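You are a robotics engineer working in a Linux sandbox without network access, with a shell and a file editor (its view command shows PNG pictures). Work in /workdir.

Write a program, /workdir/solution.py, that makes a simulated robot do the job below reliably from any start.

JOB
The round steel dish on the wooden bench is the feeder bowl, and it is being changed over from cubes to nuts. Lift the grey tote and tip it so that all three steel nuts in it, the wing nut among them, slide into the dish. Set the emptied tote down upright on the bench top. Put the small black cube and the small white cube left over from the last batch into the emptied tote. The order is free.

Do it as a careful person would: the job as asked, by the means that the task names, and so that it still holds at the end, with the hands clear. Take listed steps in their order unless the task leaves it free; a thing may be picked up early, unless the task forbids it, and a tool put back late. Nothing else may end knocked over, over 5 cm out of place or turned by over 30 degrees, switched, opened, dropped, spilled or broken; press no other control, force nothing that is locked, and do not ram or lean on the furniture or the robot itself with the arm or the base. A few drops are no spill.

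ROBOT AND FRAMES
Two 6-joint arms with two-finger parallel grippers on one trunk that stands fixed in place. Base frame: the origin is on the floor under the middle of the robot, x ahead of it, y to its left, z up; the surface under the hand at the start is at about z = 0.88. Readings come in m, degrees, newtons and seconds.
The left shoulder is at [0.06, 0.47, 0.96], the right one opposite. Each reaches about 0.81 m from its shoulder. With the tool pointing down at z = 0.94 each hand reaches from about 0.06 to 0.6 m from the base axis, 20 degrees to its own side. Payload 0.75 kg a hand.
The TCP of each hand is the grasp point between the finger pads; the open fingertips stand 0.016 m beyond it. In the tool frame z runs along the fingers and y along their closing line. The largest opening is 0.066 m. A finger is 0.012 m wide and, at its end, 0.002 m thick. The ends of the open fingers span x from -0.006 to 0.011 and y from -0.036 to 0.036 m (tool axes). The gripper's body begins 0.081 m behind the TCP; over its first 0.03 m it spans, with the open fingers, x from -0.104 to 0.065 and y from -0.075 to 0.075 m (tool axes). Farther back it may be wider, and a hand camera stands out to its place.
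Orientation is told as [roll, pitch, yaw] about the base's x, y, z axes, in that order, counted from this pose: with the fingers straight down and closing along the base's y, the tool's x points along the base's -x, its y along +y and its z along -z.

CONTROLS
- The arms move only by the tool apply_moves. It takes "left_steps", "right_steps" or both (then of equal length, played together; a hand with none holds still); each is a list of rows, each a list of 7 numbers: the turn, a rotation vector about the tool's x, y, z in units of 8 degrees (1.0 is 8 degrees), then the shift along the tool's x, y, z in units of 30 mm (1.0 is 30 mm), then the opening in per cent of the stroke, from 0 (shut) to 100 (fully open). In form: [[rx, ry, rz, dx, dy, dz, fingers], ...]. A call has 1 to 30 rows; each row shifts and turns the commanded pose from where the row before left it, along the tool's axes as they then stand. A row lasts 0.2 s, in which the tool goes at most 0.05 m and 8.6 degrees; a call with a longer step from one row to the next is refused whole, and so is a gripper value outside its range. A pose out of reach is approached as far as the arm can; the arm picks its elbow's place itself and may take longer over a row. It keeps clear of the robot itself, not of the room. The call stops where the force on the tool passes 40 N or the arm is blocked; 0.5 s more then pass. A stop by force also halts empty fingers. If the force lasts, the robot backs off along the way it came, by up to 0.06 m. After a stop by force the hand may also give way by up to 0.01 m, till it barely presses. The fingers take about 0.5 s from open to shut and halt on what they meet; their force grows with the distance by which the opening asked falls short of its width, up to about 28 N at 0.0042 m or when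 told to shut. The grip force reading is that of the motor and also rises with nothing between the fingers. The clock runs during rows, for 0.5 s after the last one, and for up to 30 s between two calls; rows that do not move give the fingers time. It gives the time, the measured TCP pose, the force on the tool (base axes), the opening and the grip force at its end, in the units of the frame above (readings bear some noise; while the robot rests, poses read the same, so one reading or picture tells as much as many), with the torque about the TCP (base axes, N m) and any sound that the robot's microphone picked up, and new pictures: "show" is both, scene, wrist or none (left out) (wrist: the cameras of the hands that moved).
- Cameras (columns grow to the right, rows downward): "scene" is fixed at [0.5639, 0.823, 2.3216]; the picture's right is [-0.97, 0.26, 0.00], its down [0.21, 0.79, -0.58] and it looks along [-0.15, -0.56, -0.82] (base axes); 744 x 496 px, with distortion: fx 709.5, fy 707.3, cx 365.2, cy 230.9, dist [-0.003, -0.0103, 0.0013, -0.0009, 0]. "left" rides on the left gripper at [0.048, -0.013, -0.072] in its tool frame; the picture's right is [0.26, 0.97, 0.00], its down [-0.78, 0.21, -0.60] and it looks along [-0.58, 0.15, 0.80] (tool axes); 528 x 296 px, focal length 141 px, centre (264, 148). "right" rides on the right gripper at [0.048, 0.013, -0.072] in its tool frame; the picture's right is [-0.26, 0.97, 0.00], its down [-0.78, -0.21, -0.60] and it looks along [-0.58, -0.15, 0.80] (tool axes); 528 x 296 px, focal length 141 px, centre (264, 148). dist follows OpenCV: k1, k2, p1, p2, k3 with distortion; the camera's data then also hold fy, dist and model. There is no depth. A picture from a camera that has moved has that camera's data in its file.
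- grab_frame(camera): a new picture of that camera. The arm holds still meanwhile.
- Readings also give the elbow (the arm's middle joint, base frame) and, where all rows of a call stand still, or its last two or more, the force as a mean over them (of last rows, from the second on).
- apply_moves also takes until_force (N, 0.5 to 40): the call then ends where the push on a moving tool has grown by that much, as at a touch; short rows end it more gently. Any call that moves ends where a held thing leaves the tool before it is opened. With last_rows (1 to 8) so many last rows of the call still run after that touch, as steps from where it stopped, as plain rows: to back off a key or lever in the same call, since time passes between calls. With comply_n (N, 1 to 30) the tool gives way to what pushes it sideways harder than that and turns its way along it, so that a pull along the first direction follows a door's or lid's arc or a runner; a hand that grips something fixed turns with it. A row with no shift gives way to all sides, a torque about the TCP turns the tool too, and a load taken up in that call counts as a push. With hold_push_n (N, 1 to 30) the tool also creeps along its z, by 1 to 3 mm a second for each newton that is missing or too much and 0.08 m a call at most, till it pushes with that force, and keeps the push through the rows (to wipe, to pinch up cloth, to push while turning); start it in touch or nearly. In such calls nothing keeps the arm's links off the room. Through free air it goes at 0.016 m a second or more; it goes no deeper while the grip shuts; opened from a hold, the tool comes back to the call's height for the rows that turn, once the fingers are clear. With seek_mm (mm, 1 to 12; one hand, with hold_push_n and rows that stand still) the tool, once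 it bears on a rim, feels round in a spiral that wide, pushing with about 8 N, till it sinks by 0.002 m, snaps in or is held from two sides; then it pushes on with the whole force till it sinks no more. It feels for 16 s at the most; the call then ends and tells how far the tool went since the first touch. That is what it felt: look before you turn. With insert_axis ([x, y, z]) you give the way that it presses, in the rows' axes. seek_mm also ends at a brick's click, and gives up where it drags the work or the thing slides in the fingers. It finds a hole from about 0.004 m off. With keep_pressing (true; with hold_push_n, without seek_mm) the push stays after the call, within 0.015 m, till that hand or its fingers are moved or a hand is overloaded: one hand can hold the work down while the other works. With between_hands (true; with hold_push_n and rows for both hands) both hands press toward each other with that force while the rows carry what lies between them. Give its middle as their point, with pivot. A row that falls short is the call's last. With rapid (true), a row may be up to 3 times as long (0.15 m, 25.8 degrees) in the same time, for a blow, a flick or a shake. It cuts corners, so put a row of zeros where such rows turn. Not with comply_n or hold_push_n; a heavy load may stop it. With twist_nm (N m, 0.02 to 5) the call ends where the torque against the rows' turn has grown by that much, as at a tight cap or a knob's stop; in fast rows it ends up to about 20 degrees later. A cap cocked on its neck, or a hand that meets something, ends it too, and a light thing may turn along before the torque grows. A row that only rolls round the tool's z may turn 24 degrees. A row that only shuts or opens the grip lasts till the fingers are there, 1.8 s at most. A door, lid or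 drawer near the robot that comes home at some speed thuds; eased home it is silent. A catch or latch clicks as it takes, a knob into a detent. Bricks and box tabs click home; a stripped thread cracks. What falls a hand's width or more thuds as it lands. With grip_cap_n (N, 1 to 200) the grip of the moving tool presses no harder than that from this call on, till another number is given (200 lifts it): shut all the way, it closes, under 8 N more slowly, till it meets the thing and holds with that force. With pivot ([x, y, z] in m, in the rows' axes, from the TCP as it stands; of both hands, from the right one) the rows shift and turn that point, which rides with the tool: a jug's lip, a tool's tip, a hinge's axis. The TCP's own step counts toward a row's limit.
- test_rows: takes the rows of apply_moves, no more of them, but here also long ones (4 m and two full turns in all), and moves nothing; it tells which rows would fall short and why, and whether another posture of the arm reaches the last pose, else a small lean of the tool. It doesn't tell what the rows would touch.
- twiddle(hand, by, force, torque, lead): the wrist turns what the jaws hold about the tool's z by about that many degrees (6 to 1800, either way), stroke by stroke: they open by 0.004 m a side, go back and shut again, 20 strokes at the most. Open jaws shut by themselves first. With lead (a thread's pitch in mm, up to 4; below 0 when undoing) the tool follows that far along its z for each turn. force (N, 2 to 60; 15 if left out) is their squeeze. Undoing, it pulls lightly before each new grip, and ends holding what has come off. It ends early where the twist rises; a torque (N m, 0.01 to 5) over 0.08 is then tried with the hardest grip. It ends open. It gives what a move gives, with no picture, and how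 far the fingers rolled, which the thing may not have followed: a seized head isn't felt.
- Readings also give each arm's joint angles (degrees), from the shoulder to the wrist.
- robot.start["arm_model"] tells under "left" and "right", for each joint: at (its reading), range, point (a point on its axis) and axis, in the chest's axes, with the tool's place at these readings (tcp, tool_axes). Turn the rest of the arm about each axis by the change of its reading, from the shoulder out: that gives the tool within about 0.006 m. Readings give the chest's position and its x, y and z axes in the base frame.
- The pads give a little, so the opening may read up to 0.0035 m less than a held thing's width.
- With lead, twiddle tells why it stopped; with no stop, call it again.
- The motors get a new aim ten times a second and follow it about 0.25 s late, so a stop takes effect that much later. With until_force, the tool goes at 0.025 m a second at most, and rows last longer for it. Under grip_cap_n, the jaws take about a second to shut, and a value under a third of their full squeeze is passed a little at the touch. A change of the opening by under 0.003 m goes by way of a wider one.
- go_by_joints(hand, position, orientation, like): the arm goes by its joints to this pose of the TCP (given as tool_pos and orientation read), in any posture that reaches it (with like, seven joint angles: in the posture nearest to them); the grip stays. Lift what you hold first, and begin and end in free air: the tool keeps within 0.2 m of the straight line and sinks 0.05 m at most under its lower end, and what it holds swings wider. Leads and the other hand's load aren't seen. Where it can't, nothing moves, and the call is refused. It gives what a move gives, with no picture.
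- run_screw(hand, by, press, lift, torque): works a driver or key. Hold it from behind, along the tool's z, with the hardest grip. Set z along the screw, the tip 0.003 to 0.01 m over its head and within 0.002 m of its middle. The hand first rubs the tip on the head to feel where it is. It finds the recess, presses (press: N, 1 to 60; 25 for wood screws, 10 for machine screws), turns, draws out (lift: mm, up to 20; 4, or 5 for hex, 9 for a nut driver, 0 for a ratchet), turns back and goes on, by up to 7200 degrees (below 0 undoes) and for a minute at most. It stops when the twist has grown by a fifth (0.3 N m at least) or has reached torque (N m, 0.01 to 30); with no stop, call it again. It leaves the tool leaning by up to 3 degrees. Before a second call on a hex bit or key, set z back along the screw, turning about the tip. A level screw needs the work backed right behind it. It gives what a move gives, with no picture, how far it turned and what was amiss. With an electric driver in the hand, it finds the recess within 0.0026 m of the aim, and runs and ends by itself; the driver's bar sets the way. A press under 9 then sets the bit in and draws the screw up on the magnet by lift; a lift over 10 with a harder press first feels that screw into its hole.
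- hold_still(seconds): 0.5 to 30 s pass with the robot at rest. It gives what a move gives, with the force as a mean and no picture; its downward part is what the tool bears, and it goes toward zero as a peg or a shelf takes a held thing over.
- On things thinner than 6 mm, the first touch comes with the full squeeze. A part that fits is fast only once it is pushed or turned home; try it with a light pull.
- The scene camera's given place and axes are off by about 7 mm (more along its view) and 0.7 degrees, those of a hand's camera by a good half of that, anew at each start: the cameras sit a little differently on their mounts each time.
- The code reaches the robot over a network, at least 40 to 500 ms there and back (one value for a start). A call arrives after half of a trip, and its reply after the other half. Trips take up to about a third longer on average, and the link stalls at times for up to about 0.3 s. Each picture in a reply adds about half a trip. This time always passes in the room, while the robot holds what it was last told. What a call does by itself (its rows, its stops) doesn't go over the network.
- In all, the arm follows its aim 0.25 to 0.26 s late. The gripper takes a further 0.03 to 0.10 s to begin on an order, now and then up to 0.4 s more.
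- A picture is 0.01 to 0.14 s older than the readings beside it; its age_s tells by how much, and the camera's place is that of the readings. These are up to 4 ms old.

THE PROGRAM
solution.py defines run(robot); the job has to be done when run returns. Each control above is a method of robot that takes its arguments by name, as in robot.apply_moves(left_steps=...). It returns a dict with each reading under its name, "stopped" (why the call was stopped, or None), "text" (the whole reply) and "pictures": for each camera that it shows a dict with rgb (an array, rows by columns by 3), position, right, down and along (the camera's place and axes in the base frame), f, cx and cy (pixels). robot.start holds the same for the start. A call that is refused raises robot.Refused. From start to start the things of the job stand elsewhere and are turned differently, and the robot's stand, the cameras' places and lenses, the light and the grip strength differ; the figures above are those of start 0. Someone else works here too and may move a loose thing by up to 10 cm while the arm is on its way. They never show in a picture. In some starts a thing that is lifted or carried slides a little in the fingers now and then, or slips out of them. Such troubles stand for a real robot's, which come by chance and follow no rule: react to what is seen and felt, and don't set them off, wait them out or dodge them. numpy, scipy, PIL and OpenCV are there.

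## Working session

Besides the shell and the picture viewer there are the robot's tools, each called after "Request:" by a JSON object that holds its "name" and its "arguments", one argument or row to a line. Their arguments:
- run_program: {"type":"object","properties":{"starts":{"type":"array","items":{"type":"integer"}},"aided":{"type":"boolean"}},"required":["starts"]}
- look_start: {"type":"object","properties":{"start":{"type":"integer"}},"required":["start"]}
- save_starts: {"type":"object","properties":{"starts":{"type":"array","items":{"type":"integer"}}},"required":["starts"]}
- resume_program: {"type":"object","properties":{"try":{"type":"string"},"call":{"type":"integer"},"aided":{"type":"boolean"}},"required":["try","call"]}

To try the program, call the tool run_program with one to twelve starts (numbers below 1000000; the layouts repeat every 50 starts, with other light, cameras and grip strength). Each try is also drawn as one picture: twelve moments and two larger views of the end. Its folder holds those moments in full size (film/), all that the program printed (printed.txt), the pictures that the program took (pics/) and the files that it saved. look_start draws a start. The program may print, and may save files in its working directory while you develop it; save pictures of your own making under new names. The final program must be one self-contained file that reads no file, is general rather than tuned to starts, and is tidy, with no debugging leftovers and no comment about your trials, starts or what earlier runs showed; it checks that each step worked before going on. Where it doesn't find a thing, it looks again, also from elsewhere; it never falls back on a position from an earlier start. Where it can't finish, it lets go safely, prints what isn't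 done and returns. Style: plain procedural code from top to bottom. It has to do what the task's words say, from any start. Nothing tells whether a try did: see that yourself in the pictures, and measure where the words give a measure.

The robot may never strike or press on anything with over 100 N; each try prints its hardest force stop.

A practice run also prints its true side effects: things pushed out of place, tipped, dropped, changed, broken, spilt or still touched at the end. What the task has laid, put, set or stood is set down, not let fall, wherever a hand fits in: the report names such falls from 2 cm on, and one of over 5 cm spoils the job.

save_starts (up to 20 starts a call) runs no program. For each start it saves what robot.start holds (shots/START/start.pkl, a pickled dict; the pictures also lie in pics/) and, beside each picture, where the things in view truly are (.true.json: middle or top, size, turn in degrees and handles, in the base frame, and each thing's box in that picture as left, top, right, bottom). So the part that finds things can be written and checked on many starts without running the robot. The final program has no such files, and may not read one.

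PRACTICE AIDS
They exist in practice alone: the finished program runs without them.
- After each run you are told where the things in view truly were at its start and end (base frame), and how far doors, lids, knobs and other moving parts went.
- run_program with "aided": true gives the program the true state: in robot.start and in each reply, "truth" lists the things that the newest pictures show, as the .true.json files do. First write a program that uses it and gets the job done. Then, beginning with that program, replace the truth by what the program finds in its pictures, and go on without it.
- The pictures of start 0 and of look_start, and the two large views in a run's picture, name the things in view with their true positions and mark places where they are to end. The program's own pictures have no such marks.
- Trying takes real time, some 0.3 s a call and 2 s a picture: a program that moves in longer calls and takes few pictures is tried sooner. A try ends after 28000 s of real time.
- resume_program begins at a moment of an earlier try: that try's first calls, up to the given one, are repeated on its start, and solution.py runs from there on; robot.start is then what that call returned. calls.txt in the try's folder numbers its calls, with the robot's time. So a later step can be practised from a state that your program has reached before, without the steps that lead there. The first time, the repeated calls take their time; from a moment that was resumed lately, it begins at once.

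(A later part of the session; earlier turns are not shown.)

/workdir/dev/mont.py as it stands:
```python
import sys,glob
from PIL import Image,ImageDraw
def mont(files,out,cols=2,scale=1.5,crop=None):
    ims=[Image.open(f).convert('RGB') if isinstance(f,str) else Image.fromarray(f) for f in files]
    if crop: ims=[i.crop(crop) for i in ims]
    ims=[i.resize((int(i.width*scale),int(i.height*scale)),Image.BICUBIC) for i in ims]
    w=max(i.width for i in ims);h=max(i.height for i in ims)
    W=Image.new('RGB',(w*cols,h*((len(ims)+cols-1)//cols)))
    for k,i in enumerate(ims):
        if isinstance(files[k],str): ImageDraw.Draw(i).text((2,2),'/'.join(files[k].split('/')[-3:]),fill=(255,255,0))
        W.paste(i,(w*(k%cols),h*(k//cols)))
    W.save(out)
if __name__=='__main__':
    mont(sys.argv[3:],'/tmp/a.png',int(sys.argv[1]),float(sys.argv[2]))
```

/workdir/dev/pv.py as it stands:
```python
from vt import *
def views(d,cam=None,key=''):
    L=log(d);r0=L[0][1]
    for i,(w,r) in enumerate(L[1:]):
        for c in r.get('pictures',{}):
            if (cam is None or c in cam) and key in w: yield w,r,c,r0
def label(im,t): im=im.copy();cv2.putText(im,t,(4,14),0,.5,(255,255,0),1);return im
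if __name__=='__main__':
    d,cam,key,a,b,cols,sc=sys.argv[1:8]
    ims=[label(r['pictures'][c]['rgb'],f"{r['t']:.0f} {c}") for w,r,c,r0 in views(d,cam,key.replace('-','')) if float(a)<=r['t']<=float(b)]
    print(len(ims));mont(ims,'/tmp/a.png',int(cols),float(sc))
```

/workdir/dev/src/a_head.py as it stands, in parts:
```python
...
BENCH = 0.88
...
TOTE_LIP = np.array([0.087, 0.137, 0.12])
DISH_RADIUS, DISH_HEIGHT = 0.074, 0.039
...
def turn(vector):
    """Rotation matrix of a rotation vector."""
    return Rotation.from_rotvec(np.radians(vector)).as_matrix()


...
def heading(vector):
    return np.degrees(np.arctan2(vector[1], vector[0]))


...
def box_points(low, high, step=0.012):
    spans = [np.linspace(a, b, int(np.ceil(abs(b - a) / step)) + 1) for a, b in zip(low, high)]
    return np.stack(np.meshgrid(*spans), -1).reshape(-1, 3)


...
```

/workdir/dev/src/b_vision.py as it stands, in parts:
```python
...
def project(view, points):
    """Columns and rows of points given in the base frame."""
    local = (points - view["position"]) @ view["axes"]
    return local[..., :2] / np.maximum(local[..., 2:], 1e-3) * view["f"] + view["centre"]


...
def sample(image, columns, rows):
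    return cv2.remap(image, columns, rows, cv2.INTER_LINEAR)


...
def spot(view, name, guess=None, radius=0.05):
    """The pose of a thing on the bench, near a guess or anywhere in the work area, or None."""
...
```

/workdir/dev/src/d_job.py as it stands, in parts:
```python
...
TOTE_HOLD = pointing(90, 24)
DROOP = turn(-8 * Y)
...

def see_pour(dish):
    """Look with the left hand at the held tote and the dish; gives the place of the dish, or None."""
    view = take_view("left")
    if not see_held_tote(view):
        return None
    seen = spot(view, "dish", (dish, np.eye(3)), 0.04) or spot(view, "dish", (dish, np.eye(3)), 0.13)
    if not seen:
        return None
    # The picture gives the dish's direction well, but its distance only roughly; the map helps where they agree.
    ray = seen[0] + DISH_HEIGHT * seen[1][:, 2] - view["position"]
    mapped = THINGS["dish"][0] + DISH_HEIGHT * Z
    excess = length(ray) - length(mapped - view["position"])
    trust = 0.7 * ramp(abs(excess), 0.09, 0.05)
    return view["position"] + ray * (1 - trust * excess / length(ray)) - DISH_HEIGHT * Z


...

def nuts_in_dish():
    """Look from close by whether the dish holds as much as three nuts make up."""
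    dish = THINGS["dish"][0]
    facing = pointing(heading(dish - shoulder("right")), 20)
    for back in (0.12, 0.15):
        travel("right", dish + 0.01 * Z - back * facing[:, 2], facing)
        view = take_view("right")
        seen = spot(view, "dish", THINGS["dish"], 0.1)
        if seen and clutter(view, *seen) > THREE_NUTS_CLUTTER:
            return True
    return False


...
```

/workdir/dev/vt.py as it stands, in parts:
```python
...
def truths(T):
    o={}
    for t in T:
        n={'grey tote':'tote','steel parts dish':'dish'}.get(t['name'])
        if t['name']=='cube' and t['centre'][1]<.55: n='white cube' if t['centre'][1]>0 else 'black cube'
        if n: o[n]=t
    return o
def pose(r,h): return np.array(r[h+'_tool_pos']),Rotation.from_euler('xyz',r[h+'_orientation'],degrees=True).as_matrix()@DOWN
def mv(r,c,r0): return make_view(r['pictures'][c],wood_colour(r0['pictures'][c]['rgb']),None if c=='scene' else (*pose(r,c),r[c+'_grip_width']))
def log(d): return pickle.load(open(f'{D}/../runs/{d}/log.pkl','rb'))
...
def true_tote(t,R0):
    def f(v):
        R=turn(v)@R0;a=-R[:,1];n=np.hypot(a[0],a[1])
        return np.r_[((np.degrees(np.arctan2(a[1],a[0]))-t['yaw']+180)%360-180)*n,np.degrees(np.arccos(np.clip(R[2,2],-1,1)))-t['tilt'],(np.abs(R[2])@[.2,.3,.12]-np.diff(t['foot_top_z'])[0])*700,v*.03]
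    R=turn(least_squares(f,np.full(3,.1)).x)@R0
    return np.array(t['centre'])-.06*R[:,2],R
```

Request:
{"name": "run_program", "arguments": {
  "starts": [0,47,4,11,17,18,19,23],
  "aided": true
}}

```text
start 0: the program ran to its end; ended at 248 s after 164 calls; force stops 0; side effects: none; picture: runs/012_start0/film.png
truly, at the start (base frame, m): grey tote middle [0.42, 0.0, 0.94], turned -90.0 degrees; steel parts dish middle [0.489, -0.269, 0.901], turned 57.0 degrees; nut middle [0.42, 0.0, 0.888], turned -90.0 degrees; wing nut middle [0.45, -0.025, 0.894], turned -90.0 degrees; nut middle [0.42, -0.05, 0.888], turned -90.0 degrees; side bench top top [0.538, -0.12, 0.88], turned -90.0 degrees; cube middle [0.241, -0.209, 0.892], turned -69.0 degrees; cube middle [0.48, 0.2, 0.892], turned -118.0 degrees; pen middle [0.318, 0.744, 0.961], turned -93.0 degrees; pen middle [0.318, 0.786, 0.961], turned -88.0 degrees; cube middle [0.226, 0.746, 0.897], turned -89.0 degrees; spray bottle trigger middle [0.682, 0.352, 1.105], turned to -0.0 degrees (shut 0.0, open 20.0); worn pen middle [0.318, 0.828, 0.961], turned -96.0 degrees; lid middle [0.7, -0.32, 1.09], turned -90.0 degrees; microfibre cloth middle [0.433, -0.463, 0.883], its own corners [[0.286, -0.33, 0.883], [0.297, -0.59, 0.883], [0.563, -0.586, 0.883], [0.552, -0.327, 0.886]], 100% lying open; cube middle [0.226, 0.788, 0.897], turned -91.0 degrees
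truly, at the end (base frame, m): grey tote middle [0.412, 0.001, 0.94], turned -90.0 degrees; steel parts dish middle [0.489, -0.269, 0.901], turned 57.0 degrees; nut middle [0.486, -0.267, 0.902], turned 129.0 degrees; wing nut middle [0.465, -0.31, 0.9], turned 158.0 degrees; nut middle [0.484, -0.282, 0.903], turned -173.0 degrees; side bench top top [0.538, -0.12, 0.88], turned -90.0 degrees; cube middle [0.405, 0.042, 0.896], turned -89.0 degrees; cube middle [0.407, -0.045, 0.896], turned -91.0 degrees
truly, parts that move: spray bottle trigger turns from 0 (shut) to 20 (open) degrees: -0 at the start, -0 to -0 on the way, -0 at the end; second socket switch turns from -7 (shut) to 7 (open) degrees: 7 at the start, 7 to 7 on the way, 7 at the end; socket switch turns from -7 (shut) to 7 (open) degrees: -7 at the start, -7 to -7 on the way, -7 at the end
Done: tote emptied and set down
Done: three nuts seen in the dish
Done: black cube put into the tote
Done: white cube put into the tote
Done: hands clear

start 47: the program ran to its end; ended at 267 s after 190 calls; force stops 1, the hardest at 40 N; side effects: none; picture: runs/012_start47/film.png
truly, at the start (base frame, m): grey tote middle [0.42, 0.05, 0.94], turned -90.0 degrees; steel parts dish middle [0.567, -0.193, 0.901], turned 88.0 degrees; nut middle [0.42, 0.05, 0.888], turned -90.0 degrees; wing nut middle [0.45, 0.025, 0.894], turned -90.0 degrees; nut middle [0.42, 0.0, 0.888], turned -90.0 degrees; side bench top top [0.538, -0.07, 0.88], turned -90.0 degrees; cube middle [0.271, -0.166, 0.892], turned -59.0 degrees; cube middle [0.432, 0.268, 0.892], turned -125.0 degrees
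truly, at the end (base frame, m): grey tote middle [0.391, 0.068, 0.94], turned -90.0 degrees; steel parts dish middle [0.567, -0.193, 0.901], turned 88.0 degrees; nut middle [0.542, -0.238, 0.898], turned 132.0 degrees; wing nut middle [0.536, -0.219, 0.904], turned 67.0 degrees; nut middle [0.559, -0.225, 0.898], turned 62.0 degrees; side bench top top [0.538, -0.07, 0.88], turned -90.0 degrees; cube middle [0.385, 0.108, 0.896], turned -87.0 degrees; cube middle [0.386, 0.076, 0.896], turned 115.0 degrees; microfibre cloth middle [0.433, -0.413, 0.883], its own corners [[0.286, -0.28, 0.883], [0.297, -0.54, 0.883], [0.563, -0.536, 0.883], [0.552, -0.277, 0.886]], 100% lying open
truly, parts that move: second socket switch turns from -7 (shut) to 7 (open) degrees: 7 at the start, 7 to 7 on the way, 7 at the end; socket switch turns from -7 (shut) to 7 (open) degrees: -7 at the start, -7 to -7 on the way, -7 at the end; spray bottle trigger turns from 0 (shut) to 20 (open) degrees: -0 at the start, -0 to -0 on the way, -0 at the end
Setback: the tote slipped.
Done: tote emptied and set down
Done: three nuts seen in the dish
Done: black cube put into the tote
Done: white cube put into the tote
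Done: hands clear

start 4: the program ran to its end; ended at 280 s after 176 calls; force stops 2, the hardest at 40 N; side effects: none; picture: runs/012_start4/film.png
truly, at the start (base frame, m): grey tote middle [0.47, 0.05, 0.94], turned -90.0 degrees; steel parts dish middle [0.526, -0.203, 0.901], turned -172.0 degrees; nut middle [0.47, 0.05, 0.888], turned -90.0 degrees; wing nut middle [0.5, 0.025, 0.894], turned -90.0 degrees; nut middle [0.47, 0.0, 0.888], turned -90.0 degrees; side bench top top [0.588, -0.07, 0.88], turned -90.0 degrees; cube middle [0.324, -0.214, 0.892], turned 138.0 degrees; cube middle [0.42, 0.302, 0.892], turned -44.0 degrees; microfibre cloth middle [0.483, -0.413, 0.883], its own corners [[0.336, -0.28, 0.883], [0.347, -0.54, 0.883], [0.613, -0.536, 0.883], [0.602, -0.277, 0.886]], 100% lying open; pen middle [0.368, 0.794, 0.961], turned -93.0 degrees; pen middle [0.368, 0.836, 0.961], turned -88.0 degrees; cube middle [0.276, 0.796, 0.897], turned -89.0 degrees; spray bottle trigger middle [0.732, 0.402, 1.105], turned to -0.0 degrees (shut 0.0, open 20.0)
truly, at the end (base frame, m): grey tote middle [0.406, 0.053, 0.94], turned -90.0 degrees; steel parts dish middle [0.526, -0.203, 0.901], turned -172.0 degrees; nut middle [0.508, -0.23, 0.902], turned 139.0 degrees; wing nut middle [0.492, -0.237, 0.899], turned 126.0 degrees; nut middle [0.564, -0.237, 0.898], turned -99.0 degrees; side bench top top [0.588, -0.07, 0.88], turned -90.0 degrees; cube middle [0.41, 0.099, 0.896], turned -93.0 degrees; cube middle [0.401, 0.034, 0.896], turned -90.0 degrees
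truly, parts that move: spray bottle trigger turns from 0 (shut) to 20 (open) degrees: -0 at the start, -0 to -0 on the way, -0 at the end; left side bench drawer slides from 0 (shut) to 385 (open) mm: 0 at the start, 0 to 0 on the way, 0 at the end; right side bench drawer slides from 0 (shut) to 385 (open) mm: 0 at the start, 0 to 0 on the way, 0 at the end
Setback: the right arm is blocked.
Done: tote emptied and set down
Done: three nuts seen in the dish
Done: black cube put into the tote
Done: white cube put into the tote
Done: hands clear

start 11: the program ran to its end; ended at 244 s after 164 calls; force stops 0; side effects: none; picture: runs/012_start11/film.png
truly, at the start (base frame, m): grey tote middle [0.42, 0.0, 0.94], turned -90.0 degrees; steel parts dish middle [0.533, -0.253, 0.901], turned 82.0 degrees; nut middle [0.42, 0.0, 0.888], turned -90.0 degrees; wing nut middle [0.45, -0.025, 0.894], turned -90.0 degrees; nut middle [0.42, -0.05, 0.888], turned -90.0 degrees; side bench top top [0.538, -0.12, 0.88], turned -90.0 degrees; cube middle [0.354, -0.22, 0.892], turned -168.0 degrees; cube middle [0.397, 0.192, 0.892], turned -13.0 degrees; pen middle [0.318, 0.744, 0.961], turned -93.0 degrees; pen middle [0.318, 0.786, 0.961], turned -88.0 degrees; cube middle [0.226, 0.746, 0.897], turned -89.0 degrees; spray bottle trigger middle [0.682, 0.352, 1.105], turned to -0.0 degrees (shut 0.0, open 20.0); worn pen middle [0.318, 0.828, 0.961], turned -96.0 degrees; microfibre cloth middle [0.433, -0.463, 0.883], its own corners [[0.286, -0.33, 0.883], [0.297, -0.59, 0.883], [0.563, -0.586, 0.883], [0.552, -0.327, 0.886]], 100% lying open; cube middle [0.226, 0.788, 0.897], turned -91.0 degrees; lid middle [0.7, -0.32, 1.09], turned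 -90.0 degrees
truly, at the end (base frame, m): grey tote middle [0.406, 0.005, 0.94], turned -90.0 degrees; steel parts dish middle [0.533, -0.253, 0.901], turned 82.0 degrees; nut middle [0.511, -0.231, 0.898], turned -166.0 degrees; wing nut middle [0.514, -0.275, 0.9], turned -30.0 degrees; nut middle [0.491, -0.288, 0.902], turned -44.0 degrees; side bench top top [0.538, -0.12, 0.88], turned -90.0 degrees; cube middle [0.407, 0.043, 0.896], turned 178.0 degrees; cube middle [0.406, -0.03, 0.896], turned 0.0 degrees
truly, parts that move: spray bottle trigger turns from 0 (shut) to 20 (open) degrees: -0 at the start, -0 to -0 on the way, -0 at the end; second socket switch turns from -7 (shut) to 7 (open) degrees: 7 at the start, 7 to 7 on the way, 7 at the end; socket switch turns from -7 (shut) to 7 (open) degrees: -7 at the start, -7 to -7 on the way, -7 at the end
Done: tote emptied and set down
Done: three nuts seen in the dish
Done: black cube put into the tote
Done: white cube put into the tote
Done: hands clear

start 17: the program ran to its end; ended at 266 s after 161 calls; force stops 0; side effects: none; picture: runs/012_start17/film.png
truly, at the start (base frame, m): grey tote middle [0.42, -0.05, 0.94], turned -90.0 degrees; steel parts dish middle [0.501, -0.331, 0.901], turned 10.0 degrees; nut middle [0.42, -0.05, 0.888], turned -90.0 degrees; wing nut middle [0.45, -0.075, 0.894], turned -90.0 degrees; nut middle [0.42, -0.1, 0.888], turned -90.0 degrees; cube middle [0.308, -0.299, 0.892], turned 38.0 degrees; cube middle [0.422, 0.183, 0.892], turned 89.0 degrees; pen middle [0.318, 0.694, 0.961], turned -93.0 degrees; pen middle [0.318, 0.736, 0.961], turned -88.0 degrees; cube middle [0.226, 0.696, 0.897], turned -89.0 degrees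; worn pen middle [0.318, 0.778, 0.961], turned -96.0 degrees; cube middle [0.226, 0.738, 0.897], turned -91.0 degrees; microfibre cloth middle [0.433, -0.513, 0.883], its own corners [[0.286, -0.38, 0.883], [0.297, -0.64, 0.883], [0.563, -0.636, 0.883], [0.552, -0.377, 0.886]], 100% lying open; lid middle [0.7, -0.37, 1.09], turned -90.0 degrees; pen rack middle [0.318, 0.778, 0.914], turned -90.0 degrees; pen middle [0.318, 0.82, 0.961], turned -86.0 degrees
truly, at the end (base frame, m): grey tote middle [0.414, -0.046, 0.94], turned -90.0 degrees; steel parts dish middle [0.501, -0.331, 0.901], turned 10.0 degrees; nut middle [0.518, -0.338, 0.902], turned -43.0 degrees; wing nut middle [0.48, -0.319, 0.899], turned 34.0 degrees; side bench top top [0.538, -0.17, 0.88], turned -90.0 degrees; cube middle [0.41, -0.001, 0.896], turned 2.0 degrees; cube middle [0.416, -0.093, 0.896], turned 90.0 degrees
truly, parts that move: second socket switch turns from -7 (shut) to 7 (open) degrees: 7 at the start, 7 to 7 on the way, 7 at the end; spray bottle trigger turns from 0 (shut) to 20 (open) degrees: -0 at the start, -0 to -0 on the way, -0 at the end; socket switch turns from -7 (shut) to 7 (open) degrees: -7 at the start, -7 to -7 on the way, -7 at the end
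Done: tote emptied and set down
Done: three nuts seen in the dish
Done: black cube put into the tote
Done: white cube put into the tote
Done: hands clear

start 18: the program ran to its end; ended at 260 s after 158 calls; force stops 0; side effects: none; picture: runs/012_start18/film.png
truly, at the start (base frame, m): grey tote middle [0.42, 0.0, 0.94], turned -90.0 degrees; steel parts dish middle [0.489, -0.291, 0.901], turned -109.0 degrees; nut middle [0.42, 0.0, 0.888], turned -90.0 degrees; wing nut middle [0.45, -0.025, 0.894], turned -90.0 degrees; nut middle [0.42, -0.05, 0.888], turned -90.0 degrees; side bench top top [0.538, -0.12, 0.88], turned -90.0 degrees; cube middle [0.323, -0.218, 0.892], turned -147.0 degrees; cube middle [0.465, 0.198, 0.892], turned -46.0 degrees; pen middle [0.318, 0.744, 0.961], turned -93.0 degrees; pen middle [0.318, 0.786, 0.961], turned -88.0 degrees; spray bottle trigger middle [0.682, 0.352, 1.105], turned to -0.0 degrees (shut 0.0, open 20.0); cube middle [0.226, 0.746, 0.897], turned -89.0 degrees; worn pen middle [0.318, 0.828, 0.961], turned -96.0 degrees; microfibre cloth middle [0.433, -0.463, 0.883], its own corners [[0.286, -0.33, 0.883], [0.297, -0.59, 0.883], [0.563, -0.586, 0.883], [0.552, -0.327, 0.886]], 100% lying open; lid middle [0.7, -0.32, 1.09], turned -90.0 degrees; cube middle [0.226, 0.788, 0.897], turned -91.0 degrees
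truly, at the end (base frame, m): grey tote middle [0.42, 0.005, 0.94], turned -92.0 degrees; steel parts dish middle [0.489, -0.291, 0.901], turned -109.0 degrees; nut middle [0.507, -0.268, 0.898], turned 108.0 degrees; wing nut middle [0.532, -0.287, 0.899], turned 85.0 degrees; nut middle [0.477, -0.31, 0.898], turned -161.0 degrees; side bench top top [0.538, -0.12, 0.88], turned -90.0 degrees; cube middle [0.432, 0.046, 0.896], turned 178.0 degrees; cube middle [0.412, -0.033, 0.896], turned -92.0 degrees
truly, parts that move: spray bottle trigger turns from 0 (shut) to 20 (open) degrees: -0 at the start, -0 to -0 on the way, -0 at the end; second socket switch turns from -7 (shut) to 7 (open) degrees: 7 at the start, 7 to 7 on the way, 7 at the end; socket switch turns from -7 (shut) to 7 (open) degrees: -7 at the start, -7 to -7 on the way, -7 at the end
Done: tote emptied and set down
Done: three nuts seen in the dish
Done: black cube put into the tote
Done: white cube put into the tote
Done: hands clear

start 19: the program ran to its end; ended at 273 s after 172 calls; force stops 0; side effects: none; picture: runs/012_start19/film.png
truly, at the start (base frame, m): grey tote middle [0.42, 0.0, 0.94], turned -90.0 degrees; steel parts dish middle [0.472, -0.284, 0.901], turned 150.0 degrees; nut middle [0.42, 0.0, 0.888], turned -90.0 degrees; wing nut middle [0.45, -0.025, 0.894], turned -90.0 degrees; nut middle [0.42, -0.05, 0.888], turned -90.0 degrees; side bench top top [0.538, -0.12, 0.88], turned -90.0 degrees; cube middle [0.301, -0.248, 0.892], turned -132.0 degrees; cube middle [0.496, 0.183, 0.892], turned -90.0 degrees; pen middle [0.318, 0.744, 0.961], turned -93.0 degrees; pen middle [0.318, 0.786, 0.961], turned -88.0 degrees; cube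 middle [0.226, 0.746, 0.897], turned -89.0 degrees; spray bottle trigger middle [0.682, 0.352, 1.105], turned to -0.0 degrees (shut 0.0, open 20.0); worn pen middle [0.318, 0.828, 0.961], turned -96.0 degrees; cube middle [0.226, 0.788, 0.897], turned -91.0 degrees; cube pallet middle [0.205, 0.788, 0.886], turned -90.0 degrees; pen rack middle [0.318, 0.828, 0.914], turned -90.0 degrees
truly, at the end (base frame, m): grey tote middle [0.387, -0.016, 0.94], turned -90.0 degrees; steel parts dish middle [0.472, -0.284, 0.901], turned 150.0 degrees; nut middle [0.466, -0.297, 0.902], turned 98.0 degrees; wing nut middle [0.423, -0.272, 0.899], turned 77.0 degrees; nut middle [0.43, -0.312, 0.898], turned 31.0 degrees; side bench top top [0.538, -0.12, 0.88], turned -90.0 degrees; cube middle [0.387, 0.023, 0.896], turned 179.0 degrees; cube middle [0.383, -0.07, 0.896], turned -88.0 degrees
truly, parts that move: spray bottle trigger turns from 0 (shut) to 20 (open) degrees: -0 at the start, -0 to -0 on the way, -0 at the end; second socket switch turns from -7 (shut) to 7 (open) degrees: 7 at the start, 7 to 7 on the way, 7 at the end
Setback: the black cube is not where it was.
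Done: tote emptied and set down
Done: three nuts seen in the dish
Done: black cube put into the tote
Done: white cube put into the tote
Done: hands clear

start 23: the program ran to its end; ended at 224 s after 163 calls; force stops 0; side effects: none; picture: runs/012_start23/film.png
truly, at the start (base frame, m): grey tote middle [0.42, 0.0, 0.94], turned -90.0 degrees; steel parts dish middle [0.506, -0.274, 0.901], turned -71.0 degrees; nut middle [0.42, 0.0, 0.888], turned -90.0 degrees; wing nut middle [0.45, -0.025, 0.894], turned -90.0 degrees; nut middle [0.42, -0.05, 0.888], turned -90.0 degrees; side bench top top [0.538, -0.12, 0.88], turned -90.0 degrees; cube middle [0.252, -0.191, 0.892], turned -169.0 degrees; cube middle [0.482, 0.225, 0.892], turned 58.0 degrees; pen middle [0.318, 0.744, 0.961], turned -93.0 degrees; pen middle [0.318, 0.786, 0.961], turned -88.0 degrees; cube middle [0.226, 0.746, 0.897], turned -89.0 degrees; spray bottle trigger middle [0.682, 0.352, 1.105], turned to -0.0 degrees (shut 0.0, open 20.0); worn pen middle [0.318, 0.828, 0.961], turned -96.0 degrees; microfibre cloth middle [0.433, -0.463, 0.883], its own corners [[0.286, -0.33, 0.883], [0.297, -0.59, 0.883], [0.563, -0.586, 0.883], [0.552, -0.327, 0.886]], 100% lying open; cube middle [0.226, 0.788, 0.897], turned -91.0 degrees; lid middle [0.7, -0.32, 1.09], turned -90.0 degrees
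truly, at the end (base frame, m): grey tote middle [0.417, 0.018, 0.94], turned -89.0 degrees; steel parts dish middle [0.506, -0.274, 0.901], turned -71.0 degrees; nut middle [0.54, -0.282, 0.902], turned 73.0 degrees; wing nut middle [0.504, -0.298, 0.899], turned 75.0 degrees; nut middle [0.511, -0.258, 0.902], turned -105.0 degrees; side bench top top [0.538, -0.12, 0.88], turned -90.0 degrees; cube middle [0.409, 0.056, 0.896], turned -178.0 degrees; cube middle [0.426, -0.022, 0.896], turned 92.0 degrees
truly, parts that move: spray bottle trigger turns from 0 (shut) to 20 (open) degrees: -0 at the start, -0 to -0 on the way, -0 at the end; right side bench drawer slides from 0 (shut) to 385 (open) mm: 0 at the start, 0 to 0 on the way, 0 at the end; second socket switch turns from -7 (shut) to 7 (open) degrees: 7 at the start, 7 to 7 on the way, 7 at the end; socket switch turns from -7 (shut) to 7 (open) degrees: -7 at the start, -7 to -7 on the way, -7 at the end
Done: tote emptied and set down
Done: three nuts seen in the dish
Done: black cube put into the tote
Done: white cube put into the tote
Done: hands clear
```

```bash
cd /workdir/dev && cat > sm.py <<'EOF'
from vt import *
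for p in sorted(glob.glob(f'../runs/{sys.argv[1]}*')):
    d=p.split('/')[-1];L=log(d);O=open(p+'/out.txt').read().split('\n')
    g=lambda k:[round(float(l.split()[1]),3) for l in O if l.startswith('    '+k)]
    print('==',d,'glint',g('glint'),'clutter',g('clutter'))
    last=None
    for l in O:
        if l.startswith('!!'):
            k=l.split()[2:5]
            if k!=last: print('  ',l[:150])
            last=k
    if 'truth' not in L[0][1]: continue
    dish=truths(L[0][1]['truth'])['dish'];lips=[];nuts=None
    for w,r in L:
        if 'truth' not in r or not r.get('pictures'): continue
        T=truths(r['truth']);dish=T.get('dish',dish)
        if 'see_pour' in w and 'tote' in T and T['tote']['tilt']>103:
            pl,R=true_tote(T['tote'],pose(r,'right')[1]@(DROOP@TOTE_HOLD).T)
            e=pl+R@TOTE_LIP-[*dish['centre'][:2],BENCH+DISH_HEIGHT];lips.append(f"{T['tote']['tilt']:.0f}:{np.int32(e*1000)}")
        if 'nuts_in_dish' in w: nuts=[(int(1000*np.hypot(*np.subtract(t['centre'],dish['centre'])[:2])),t['centre'][2]) for t in r['truth'] if 'nut' in t['name']]
    print('   lip',' '.join(lips[::2]),'nuts',nuts)
EOF
python3 sm.py 012
```

```text
== 012_start0 glint [0.035] clutter [1713.0]
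   lip 109:[ 9 12 26] 121:[13  4 21] nuts [(3, 0.902), (47, 0.9), (13, 0.903)]
== 012_start11 glint [0.056] clutter [2075.0]
   lip 108:[ 3 31 27] 122:[ 4 32 24] nuts [(31, 0.898), (29, 0.9), (54, 0.902)]
== 012_start17 glint [0.054] clutter [1937.0]
   lip 108:[ 2 55 31] 120:[ 3 50 29] nuts [(18, 0.902), (24, 0.899), (50, 0.898)]
== 012_start18 glint [0.079] clutter [1974.0]
   lip 105:[11 25 29] 118:[10 27 25] nuts [(29, 0.898), (43, 0.899), (22, 0.898)]
== 012_start19 glint [0.036] clutter [1406.0]
   lip 107:[ 5  9 19] 120:[10 11 21] nuts [(14, 0.902), (50, 0.899), (50, 0.898)]
== 012_start23 glint [0.113] clutter [2045.0]
   lip 106:[ 6  8 17] 119:[ 8  5 20] nuts [(34, 0.902), (24, 0.899), (16, 0.902)]
== 012_start4 glint [0.18] clutter [2049.0]
   !! 24.3 take_tote stopped in row 3 (right hand): the force on the tool passed its limit at 40 N (the readings are from after the stop); the commanded 
   !!SETBACK in move the right arm is blocked
   lip 110:[ 7  6 19] 123:[ 8 12 16] nuts [(32, 0.902), (48, 0.899), (50, 0.898)]
== 012_start47 glint [0.141] clutter [1894.0]
   !!SETBACK in move the tote slipped
   !! 257.5 stow_cube/lower stopped in row 1 (left hand): the force on the tool passed its limit at 40 N (the readings are from after the stop); the comm
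   lip 107:[ 3  9 22] 119:[ 4  8 20] nuts [(51, 0.898), (40, 0.904), (32, 0.898)]
```

```bash
cd /workdir/dev && cat lg.py; sed -n 1,32p ../runs/012_start4/out.txt | cut -c1-200; echo; grep -n "" ../runs/012_start17/out.txt | sed -n 12,62p | cut -c1-190
```

```text
from vt import *
d=sys.argv[1];a,b=map(float,sys.argv[2:4]);h=sys.argv[4] if len(sys.argv)>4 else 'right';n=sys.argv[5] if len(sys.argv)>5 else 'tote'
for i,(w,r) in enumerate(log(d)):
    if a<=r['t']<=b:
        T=r.get('truth');T=T if isinstance(T,list) or T is None else T.get('things',T)
        t=truths(T).get(n) if T else None
        print(i,f"{r['t']:.1f}",w[-28:],np.array(r[h+'_tool_pos']),np.array(r[h+'_orientation']),'w',r[h+'_grip_width'],'g',r[h+'_grasp_force'],'F',np.int32(r[h+'_ft_force']),list(r.get('pictures',{})),t and (t['centre'],t['yaw'],t.get('tilt'),t.get('foot_top_z')))
2.7 let_go/park l [0.112 0.211 1.106] err [1 1 5] lead [-1 -1 -1] F 7 w 0.066 q [ 79 -17  99   0  98   1]
5.7 let_go/park r [ 0.111 -0.213  1.106] err [ 1 -2  6] lead [-1  2 -2] F 7 w 0.0662 q [ 79 -17  99   0  97   1]
    search tote scene [0.6 0.6 0.6] [0.474 0.039 0.882] [0 0 0]
    search dish scene [0.62 0.61 0.23] [ 0.535 -0.222  0.88 ] [ 0 -1  0]
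10.3 take_tote/close_in r [ 0.382 -0.063  1.089] err [-2 -2  0] lead [2 2 4] F 22 w 0.0662 q [ 45  21  57  15  84 -43]
    search tote wrist [0.58 0.58 0.58] [0.465 0.044 0.872] [-1  2 -1]
12.8 take_tote/close_in r [0.383 0.007 1.047] err [ 2 -2  0] lead [-2  2  4] F 31 w 0.0662 q [ 50  36  41  14  85 -36]
    search tote wrist [0.66 0.64] [0.465 0.037 0.877] [ 0  2 -1]
16.4 take_tote/close_in r [0.381 0.043 0.961] err [-1  1  0] lead [-1  0  0] F 8 w 0.0662 q [ 52  42  47  16  73 -37]
    search tote scene [0.49 0.49 0.49] [0.476 0.038 0.881] [0 0 0]
    search dish scene [0.32 0.24 0.23] [ 0.534 -0.222  0.881] [ 0 -1  4]
    search black cube scene [0.77 0.46 0.45] [ 0.327 -0.227  0.88 ] [ 0  0 46]
    search white cube scene [0.63 0.44 0.34] [0.425 0.295 0.881] [ 0 -1 44]
    shift [-0.003  0.003  0.   ]
!! 24.3 take_tote stopped in row 3 (right hand): the force on the tool passed its limit at 40 N (the readings are from after the stop); the commanded pose is now the me
!! 26.1 take_tote stopped in row 4 (right hand): the force on the tool passed its limit at 40 N (the readings are from after the stop); the commanded pose is now the me
!!SETBACK in move the right arm is blocked
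    free [-0.061 -0.01   0.   ]
    lowered right [ 0  0 -1]
35.7 let_go/set_tote_down r [ 0.318 -0.026  1.06 ] err [-1  2 -9] lead [ 1 -2 13] F 8 w 0.0656 q [ 53  19  65  16  78 -37]
37.9 let_go/park r [ 0.11  -0.206  1.1  ] err [0 3 0] lead [ 0 -3  3] F 13 w 0.0656 q [ 79 -17 100   0  96   1]
    search tote scene [0.64 0.64 0.25] [0.408 0.039 0.883] [0 0 4]
    search dish scene [0.64 0.63 0.25] [ 0.527 -0.212  0.888] [ 0 -1  2]
41.7 take_tote/close_in r [ 0.32  -0.073  1.097] err [-4 -6  6] lead [ 4  6 -2] F 18 w 0.0656 q [ 49  10  72  16  79 -44]
    search tote wrist [0.62 0.62 0.51] [0.402 0.039 0.873] [0 2 3]
45.3 take_tote/close_in r [ 0.323 -0.001  1.049] err [0 1 0] lead [ 0  3 -5] F 23 w 0.0656 q [ 54  24  61  16  77 -38]
    search tote wrist [0.65] [0.403 0.03  0.877] [0 2 3]
48.6 take_tote/close_in r [0.32  0.028 0.963] err [-1  0  0] lead [ -1   0 -12] F 7 w 0.0656 q [ 56  30  68  17  64 -40]
    search tote scene [0.55 0.54 0.18] [0.409 0.039 0.882] [0 0 3]
    search dish scene [0.45 0.45 0.24] [ 0.533 -0.219  0.88 ] [0 0 7]
    search black cube scene [0.78 0.5  0.48] [ 0.325 -0.225  0.878] [ 0  0 46]
    search white cube scene [0.65 0.36 0.32] [0.421 0.299 0.881] [ 0 -1 45]

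12:    search black cube scene [0.58 0.47 0.45] [ 0.251 -0.414  0.881] [ 0  0 17]
13:    search white cube scene [0.84 0.37 0.36] [0.434 0.187 0.878] [-1  0  1]
14:    shift [-0.02   0.031  0.   ]
15:25.9 take_tote r [ 0.325 -0.014  0.992] err [0 0 0] lead [ 0  0 29] F 24 w 0.0044 q [ 57  17  84   6  52 -35]
16:28.0 take_tote r [ 0.314 -0.031  1.055] err [  0   3 -17] lead [ 0 -3 31] F 16 w 0.0044 q [ 57  14  75   5  68 -33]
17:32.0 tip_tote r [ 0.35  -0.111  1.129] err [  0   8 -10] lead [ 0 -8 24] F 13 w 0.0044 q [ 56   7  70 -11  81   6]
18:37.9 tip_tote r [ 0.408 -0.149  1.179] err [-1  0  8] lead [1 0 5] F 33 w 0.0044 q [ 47  15  49 -11  95  59]
19:45.3 tip_tote r [ 0.451 -0.157  1.204] err [ 10   3 -16] lead [-8 -4 21] F 26 w 0.0049 q [33  7 62 13 72 74]
20:49.3 tip_tote r [ 0.448 -0.164  1.234] err [-2 -3  4] lead [-6  0 17] F 16 w 0.0049 q [27  7 59 28 75 87]
21:52.6 tip_tote r [ 0.448 -0.144  1.229] err [ 2  3 -6] lead [-9 -3 23] F 20 w 0.0049 q [36 -3 82 14 41 89]
22:56.5 tip_tote/watch_dish l [0.443 0.067 1.07 ] err [-4 -1  0] lead [4 1 3] F 15 w 0.0659 q [  30   15   94   82   48 -100]
23:57.5 tip_tote/watch_dish l [0.452 0.068 1.056] err [3 0 5] lead [ 0  2 -2] F 6 w 0.0659 q [  30   17   96   88   48 -107]
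24:    held True [0.433 0.432] [ 12   1 -22] [1 5 0]
25:    search dish wrist [0.65 0.62 0.58] [ 0.504 -0.333  0.9  ] [ 0  0 -4]
26:    dish [ 0.499 -0.305  0.905]
27:62.9 tip_tote r [ 0.492 -0.193  1.204] err [2 0 1] lead [-2  0 12] F 10 w 0.0049 q [25 -4 91 38 33 61]
28:    held True [0.516 0.518] [ 28 -19 -16] [6 5 4]
29:    search dish wrist [0.59 0.56 0.5 ] [ 0.503 -0.327  0.901] [ 0  0 -2]
30:    dish [ 0.499 -0.304  0.905]
31:67.1 tip_tote r [ 0.501 -0.217  1.213] err [-3 -3  3] lead [0 2 8] F 14 w 0.0049 q [17 -3 90 56 40 49]
32:    held True [0.478 0.468] [ 28 -13 -20] [7 6 4]
33:    search dish wrist [0.63 0.62 0.57] [ 0.503 -0.323  0.901] [-1  0  6]
34:    dish [ 0.5   -0.302  0.905]
35:73.7 tip_tote r [ 0.489 -0.243  1.183] err [0 0 0] lead [-8  0 20] F 18 w 0.0049 q [ 11  -6 105  86  42  19]
36:    held True [0.488 0.469] [ 31 -13 -21] [7 5 4]
37:    search dish wrist [0.59 0.59 0.5 ] [ 0.504 -0.325  0.901] [0 0 1]
38:    dish [ 0.5   -0.303  0.905]
39:80.0 tip_tote r [ 0.48  -0.271  1.173] err [0 0 2] lead [-8  0 18] F 18 w 0.0049 q [  7  -8 115 103  48   4]
40:    held True [0.468 0.468] [ 33 -13 -23] [5 5 4]
41:    search dish wrist [0.59 0.58 0.55] [ 0.503 -0.326  0.901] [-1  0 -5]
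42:    dish [ 0.499 -0.303  0.905]
43:84.7 tip_tote r [ 0.469 -0.297  1.16 ] err [-2  0  2] lead [-5  0 15] F 15 w 0.005 q [  2  -8 122 114  56  -7]
44:    held True [0.439 0.438] [ 33 -14 -22] [5 5 4]
45:    search dish wrist [0.53 0.53 0.48] [ 0.505 -0.324  0.901] [ 0  0 -2]
46:    dish [ 0.501 -0.302  0.905]
47:90.4 tip_tote r [ 0.462 -0.32   1.157] err [-1  0  3] lead [0 0 3] F 1 w 0.005 q [  0  -7 127 120  65 -12]
48:    held True [0.396 0.395] [ 33 -15 -21] [4 5 3]
49:    search dish wrist [0.55 0.53 0.53] [ 0.505 -0.32   0.901] [ 0  0 -1]
50:    dish [ 0.502 -0.301  0.905]
51:93.5 tip_tote r [ 0.455 -0.341  1.148] err [0 0 0] lead [0 0 2] F 3 w 0.005 q [ -4  -5 130 124  73 -16]
52:    held True [0.392 0.391] [ 34 -16 -23] [6 4 3]
53:    search dish wrist [0.57 0.55 0.52] [ 0.504 -0.33   0.9  ] [0 0 2]
54:    dish [ 0.5   -0.304  0.904]
55:98.4 tip_tote r [ 0.445 -0.361  1.138] err [-1  0  1] lead [ 0 -1  0] F 3 w 0.005 q [ -7  -1 134 128  85 -19]
56:    held True [0.452 0.452] [ 32 -13 -22] [5 4 2]
57:    search dish wrist [0.55 0.42 0.41] [ 0.504 -0.331  0.9  ] [ 0  0 -4]
58:    dish [ 0.5   -0.304  0.904]
59:102.8 tip_tote r [ 0.437 -0.377  1.125] err [0 1 0] lead [ 0 -2  0] F 3 w 0.005 q [ -8   3 137 133  95 -24]
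60:108.1 tip_tote r [ 0.467 -0.323  1.184] err [ 6 -2 -8] lead [-6  2 22] F 16 w 0.005 q [ -1  -9 123 117  61  -6]
61:113.0 set_tote_down/park l [0.112 0.203 1.098] err [ 1 -6 -1] lead [-1  6  5] F 14 w 0.0659 q [ 79 -15  99   0  97   1]
62:121.3 set_tote_down r [ 0.448 -0.146  1.235] err [ 0 -1  6] lead [0 1 7] F 13 w 0.0042 q [36 -3 79 13 45 89]
```

```bash
cd /workdir/dev && sed -n 1,14p ../runs/012_start17/out.txt | cut -c1-200; python3 lg.py 012_start17 9 26 | cut -c1-220; python3 lg.py 012_start4 16 28 | cut -c1-220; grep shift ../runs/01[012]*/out.txt
```

```text
3.0 let_go/park l [0.112 0.212 1.105] err [2 1 4] lead [-2 -1  0] F 8 w 0.0659 q [ 79 -17  99   0  97   1]
5.9 let_go/park r [ 0.11  -0.207  1.102] err [0 2 1] lead [ 0 -2  2] F 14 w 0.066 q [ 79 -16  99   0  97   2]
    search tote scene [0.66 0.65 0.31] [ 0.435 -0.044  0.884] [0 0 0]
    search dish scene [0.62 0.6  0.17] [ 0.517 -0.319  0.89 ] [0 0 4]
10.1 take_tote/close_in r [ 0.342 -0.149  1.094] err [-4 -3  3] lead [4 3 0] F 16 w 0.066 q [ 40   2  83  18  79 -51]
    search tote wrist [0.65 0.64 0.64] [ 0.419 -0.042  0.885] [ 1 -1 -1]
14.0 take_tote/close_in r [ 0.32  -0.087  1.051] err [0 0 0] lead [-1  1 -6] F 6 w 0.066 q [ 49   5  88  16  65 -43]
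    search tote wrist [0.64 0.64 0.62] [ 0.416 -0.02   0.883] [ 0  0 -1]
18.0 take_tote/close_in r [ 0.323 -0.015  0.963] err [0 2 0] lead [0 2 0] F 10 w 0.066 q [ 55  20  83  15  55 -39]
    search tote scene [0.52 0.52 0.52] [ 0.432 -0.047  0.88 ] [ 0 -1  1]
    search dish scene [0.64 0.62 0.19] [ 0.518 -0.318  0.89 ] [0 0 5]
    search black cube scene [0.58 0.47 0.45] [ 0.251 -0.414  0.881] [ 0  0 17]
    search white cube scene [0.84 0.37 0.36] [0.434 0.187 0.878] [-1  0  1]
    shift [-0.02   0.031  0.   ]
4 10.1 take_tote/close_in [ 0.342 -0.149  1.094] [  0.3 -23.3  90.6] w 0.066 g 0.0 F [-10  -9  -8] [] ([0.42, -0.05, 0.94], -90.0, 0, [0.88, 1.0])
5 10.1 take_tote/close_in [ 0.342 -0.149  1.094] [  0.3 -23.3  90.6] w 0.066 g 0.0 F [-10  -9  -8] ['right'] ([0.42, -0.05, 0.94], -90.0, 0, [0.88, 1.0])
6 12.9 take_tote/close_in [ 0.32  -0.087  1.059] [ -2.3 -26.1  89.7] w 0.066 g 0.0 F [2 1 7] [] ([0.42, -0.05, 0.94], -90.0, 0, [0.88, 1.0])
7 14.0 take_tote/close_in [ 0.32  -0.087  1.051] [ -2.1 -25.9  89.4] w 0.066 g 0.0 F [1 0 6] [] ([0.42, -0.05, 0.94], -90.0, 0, [0.88, 1.0])
8 14.0 take_tote/close_in [ 0.32  -0.087  1.051] [ -2.1 -25.9  89.4] w 0.066 g 0.0 F [1 0 6] ['right'] ([0.42, -0.05, 0.94], -90.0, 0, [0.88, 1.0])
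9 16.9 take_tote/close_in [ 0.322 -0.022  0.966] [ -0.3 -23.5  88.3] w 0.066 g 0.1 F [ -9 -14  -2] [] ([0.42, -0.05, 0.94], -90.0, 0, [0.88, 1.0])
10 18.0 take_tote/close_in [ 0.323 -0.015  0.963] [ -0.7 -24.6  88. ] w 0.066 g 0.1 F [-5 -8  1] [] ([0.42, -0.05, 0.94], -90.0, 0, [0.88, 1.0])
11 19.9 take_tote [ 0.324 -0.015  0.962] [ -1.5 -24.6  89.6] w 0.0077 g 28.2 F [-4 -6  1] [] ([0.415, -0.049, 0.94], -89.0, 0, [0.88, 1.0])
12 19.9 take_tote [ 0.324 -0.015  0.962] [ -1.5 -24.6  89.6] w 0.0077 g 28.2 F [-4 -6  1] ['scene'] ([0.415, -0.049, 0.94], -89.0, 0, [0.88, 1.0])
13 24.4 take_tote [ 0.324 -0.012  0.962] [ -7.4 -22.5  91.5] w 0.0044 g 28.2 F [13 19 -5] [] ([0.414, -0.048, 0.941], -90.0, 0, [0.88, 1.002])
14 25.9 take_tote [ 0.325 -0.014  0.992] [-10.2 -24.8  92.8] w 0.0044 g 27.8 F [13 20 -3] [] ([0.416, -0.048, 0.973], -90.0, 3, [0.903, 1.043])
9 16.4 take_tote/close_in [0.381 0.043 0.961] [  3.4 -23.   87.7] w 0.0662 g 0.1 F [3 3 7] [] ([0.47, 0.05, 0.94], -90.0, 0, [0.88, 1.0])
10 18.1 take_tote [0.381 0.043 0.96 ] [  2.8 -23.1  89.2] w 0.0096 g 33.0 F [-2 -1  5] [] ([0.47, 0.05, 0.94], -90.0, 0, [0.88, 1.0])
11 18.1 take_tote [0.381 0.043 0.96 ] [  2.8 -23.1  89.2] w 0.0096 g 33.0 F [-2 -1  5] ['scene'] ([0.471, 0.05, 0.94], -90.0, 0, [0.88, 1.0])
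12 22.6 take_tote [0.35  0.043 0.963] [ -4.3 -21.   91.9] w 0.0046 g 33.1 F [18 24  1] [] ([0.437, 0.05, 0.942], -90.0, 1, [0.88, 1.004])
13 24.3 take_tote [0.344 0.043 0.965] [ -3.9 -20.8  91.3] w 0.0045 g 32.9 F [1 1 0] [] ([0.43, 0.051, 0.943], -90.0, 2, [0.88, 1.006])
14 26.1 take_tote [0.341 0.043 0.967] [ -3.7 -21.1  91.3] w 0.0045 g 33.0 F [ 0  2 -1] [] ([0.428, 0.052, 0.944], -90.0, 2, [0.879, 1.008])
15 27.9 let_go/set_tote_down/lower [0.323 0.032 0.959] [ -0.7 -25.6  92.7] w 0.0071 g 32.9 F [14 17  5] [] ([0.411, 0.046, 0.94], -85.0, 0, [0.88, 1.0])
../runs/011_start0/out.txt:    shift [-0.005 -0.003  0.   ]
../runs/011_start10/out.txt:    shift [ 0.    -0.014  0.   ]
../runs/011_start16/out.txt:    shift [-0.004 -0.02   0.   ]
../runs/011_start2/out.txt:    shift [-0.016 -0.001  0.   ]
../runs/011_start20/out.txt:    shift [ 0.   -0.02  0.  ]
../runs/012_start0/out.txt:    shift [-0.004 -0.026  0.   ]
../runs/012_start11/out.txt:    shift [-0.004  0.01   0.   ]
../runs/012_start17/out.txt:    shift [-0.02   0.031  0.   ]
../runs/012_start18/out.txt:    shift [-0.006 -0.005  0.   ]
../runs/012_start19/out.txt:    shift [ 0.004 -0.006  0.   ]
../runs/012_start23/out.txt:    shift [-0.    -0.016  0.   ]
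../runs/012_start4/out.txt:    shift [-0.003  0.003  0.   ]
../runs/012_start4/out.txt:    shift [-0.001 -0.002  0.   ]
../runs/012_start47/out.txt:    shift [-0.002 -0.021  0.   ]
../runs/012_start47/out.txt:    shift [-0.001 -0.021  0.   ]
```

```bash
cd /workdir/dev && cat > t17.py <<'EOF'
from pv import *
E=[]
for d in [x.split('/')[-1] for x in sorted(glob.glob('../runs/01[012]*'))]:
    row=[];lay=None
    for w,r,c,r0 in views(d):
        t=truths(r['truth']).get('tote')
        if lay is None:
            lay=spot(mv(r,c,r0),'tote');row+=list((lay[0]-t['centre'])[:2]);L=turn(heading(lay[1][:,0])*Z);g=(np.r_[lay[0][:2],BENCH],L)
        elif w=='take_tote/close_in':
            s=spot(mv(r,c,r0),'tote',g,.06 if len(row)==2 else .025);here=pose(r,c)[0]
            p=here+L@s[1].T@(s[0]-here);g=(p,s[1]);row+=list(p-t['centre']+.06*Z)+[(s[0]-t['centre'])[1]]
            if len(row)>8: break
    print(d,np.int32(np.array(row)*1000));E.append(row)
print(np.mean(E,0)*1000,np.std(E,0)*1000)
EOF
python3 t17.py
```

```text
010_start0 [ 2 16 -3  1  5  4 -3 10  4 13]
010_start1 [  4 -13  -2   0   5   0  -3  -9   9  -7]
010_start13 [ -4   7   0  -5  -2 -20   0 -15   1 -22]
010_start22 [  0 -22   0  -5   3  -6   1 -15   8 -15]
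010_start47 [ 0  7 -3 -1  4  0 -2 -5  8 -2]
010_start7 [ 9  4 -7 -5 -2 -2  0 -9  8 -9]
011_start0 [ 2 16 -8  0 -2  6 -4 12  3 15]
011_start10 [ -4  -1  -3  -7   1  -8  -2 -15   3 -14]
011_start16 [ 0 14 -3  3  8 16 -2 -5 13  5]
011_start2 [15  1 -1  3  2  5  0  0  4  0]
011_start20 [ 3 16  3  0 -9 -5  5 -4 -4 -7]
012_start0 [  2  16  -3   2   4   4  -2 -10   9  -3]
012_start11 [ 3  0  1  0  1 -7  1  9  1  1]
012_start17 [ 14   5 -10   4   0   8  -7  33   1  30]
012_start18 [ 3  5  2  5 -1  0  2  0  2 -1]
012_start19 [ -1  -7   0  -1  -4  -4   1 -12  -1 -12]
012_start23 [  4  -4   1  -5  -5  -8   2 -17  -1 -18]
012_start4 [  4 -10   0   0  -2  -5   2  -8   1 -12]
012_start47 [  0   6  -3  -2   4   0  -1 -15   9  -9]
[ 3.271  3.105 -2.194 -0.562  0.596 -1.164 -0.73  -4.151  4.45  -3.888] [ 5.17  10.87   3.722  3.733  4.504  7.834  2.992 12.55   4.493 12.646]
```

```bash
cd /workdir/dev && cat > t18.py <<'EOF'
from pv import *
ims=[]
for d in [x.split('/')[-1] for x in sorted(glob.glob('../runs/'+sys.argv[1]+'*'))]:
    for w,r,c,r0 in views(d,'right'):
        if w!='look_into_tote': continue
        v=mv(r,c,r0);t=truths(r['truth'])['tote'];g=(np.r_[t['centre'][:2],BENCH],turn((t['yaw']+90)*Z))
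        p,F=spot(v,'tote',g);fl=box_points([-0.08, -0.13, 0.009], [0.08, 0.13, 0.009], 0.002)
        lines = np.ones((1, 7)), np.ones((7, 1)), np.eye(7), np.eye(7)[::-1]
        S = np.min([cv2.morphologyEx(v["light"], cv2.MORPH_TOPHAT, np.uint8(line)) for line in lines], axis=0)
        u,vv=np.float32(project(v,p+fl@F.T)).T;G=sample(S*cv2.erode(v['open'],np.ones((9,9))),u[None],vv[None])[0]
        if G.max()<float(sys.argv[2]): continue
        im=v['rgb'].copy();im[(v['open']-cv2.erode(v['open'],None))>0]=0,255,0;cv2.circle(im,(int(u[G.argmax()]),int(vv[G.argmax()])),10,(255,0,0))
        ims.append(label(im[:,90:440],f'{d} {G.max():.3f}'))
mont(ims,'/tmp/a.png',4,1.2)
EOF
python3 t18.py 012 .07; grep -n -B8 -A12 "SETBACK\|^!!" ../runs/012_start19/out.txt | cut -c1-170; grep -n "black cube" ../runs/012_start19/out.txt
```

```text
12:    search black cube scene [0.54 0.54 0.53] [ 0.328 -0.07   0.881] [0 1 0]
61:    search black cube scene [0.51 0.51 0.37] [ 0.413 -0.486  0.879] [ 0  0 -6]
81:    search black cube scene [0.58 0.46 0.45] [0.301 0.026 0.879] [0 0 7]
86:    search black cube wrist [0.34 0.34 0.33] [0.288 0.031 0.888] [ 0  2 -3]
92:    search black cube wrist [0.82 0.41 0.35] [ 0.302 -0.27   0.878] [ 0 -1 50]
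98:    search black cube wrist [0.68] [ 0.294 -0.242  0.873] [ 0  0 49]
100:    search black cube wrist [0.68] [ 0.297 -0.246  0.875] [-1  0 46]
112:    search black cube wrist [0.65 0.32 0.28] [0.387 0.017 0.879] [3 0 0]
113:    in tote black cube [0.003 0.04  0.003]
```

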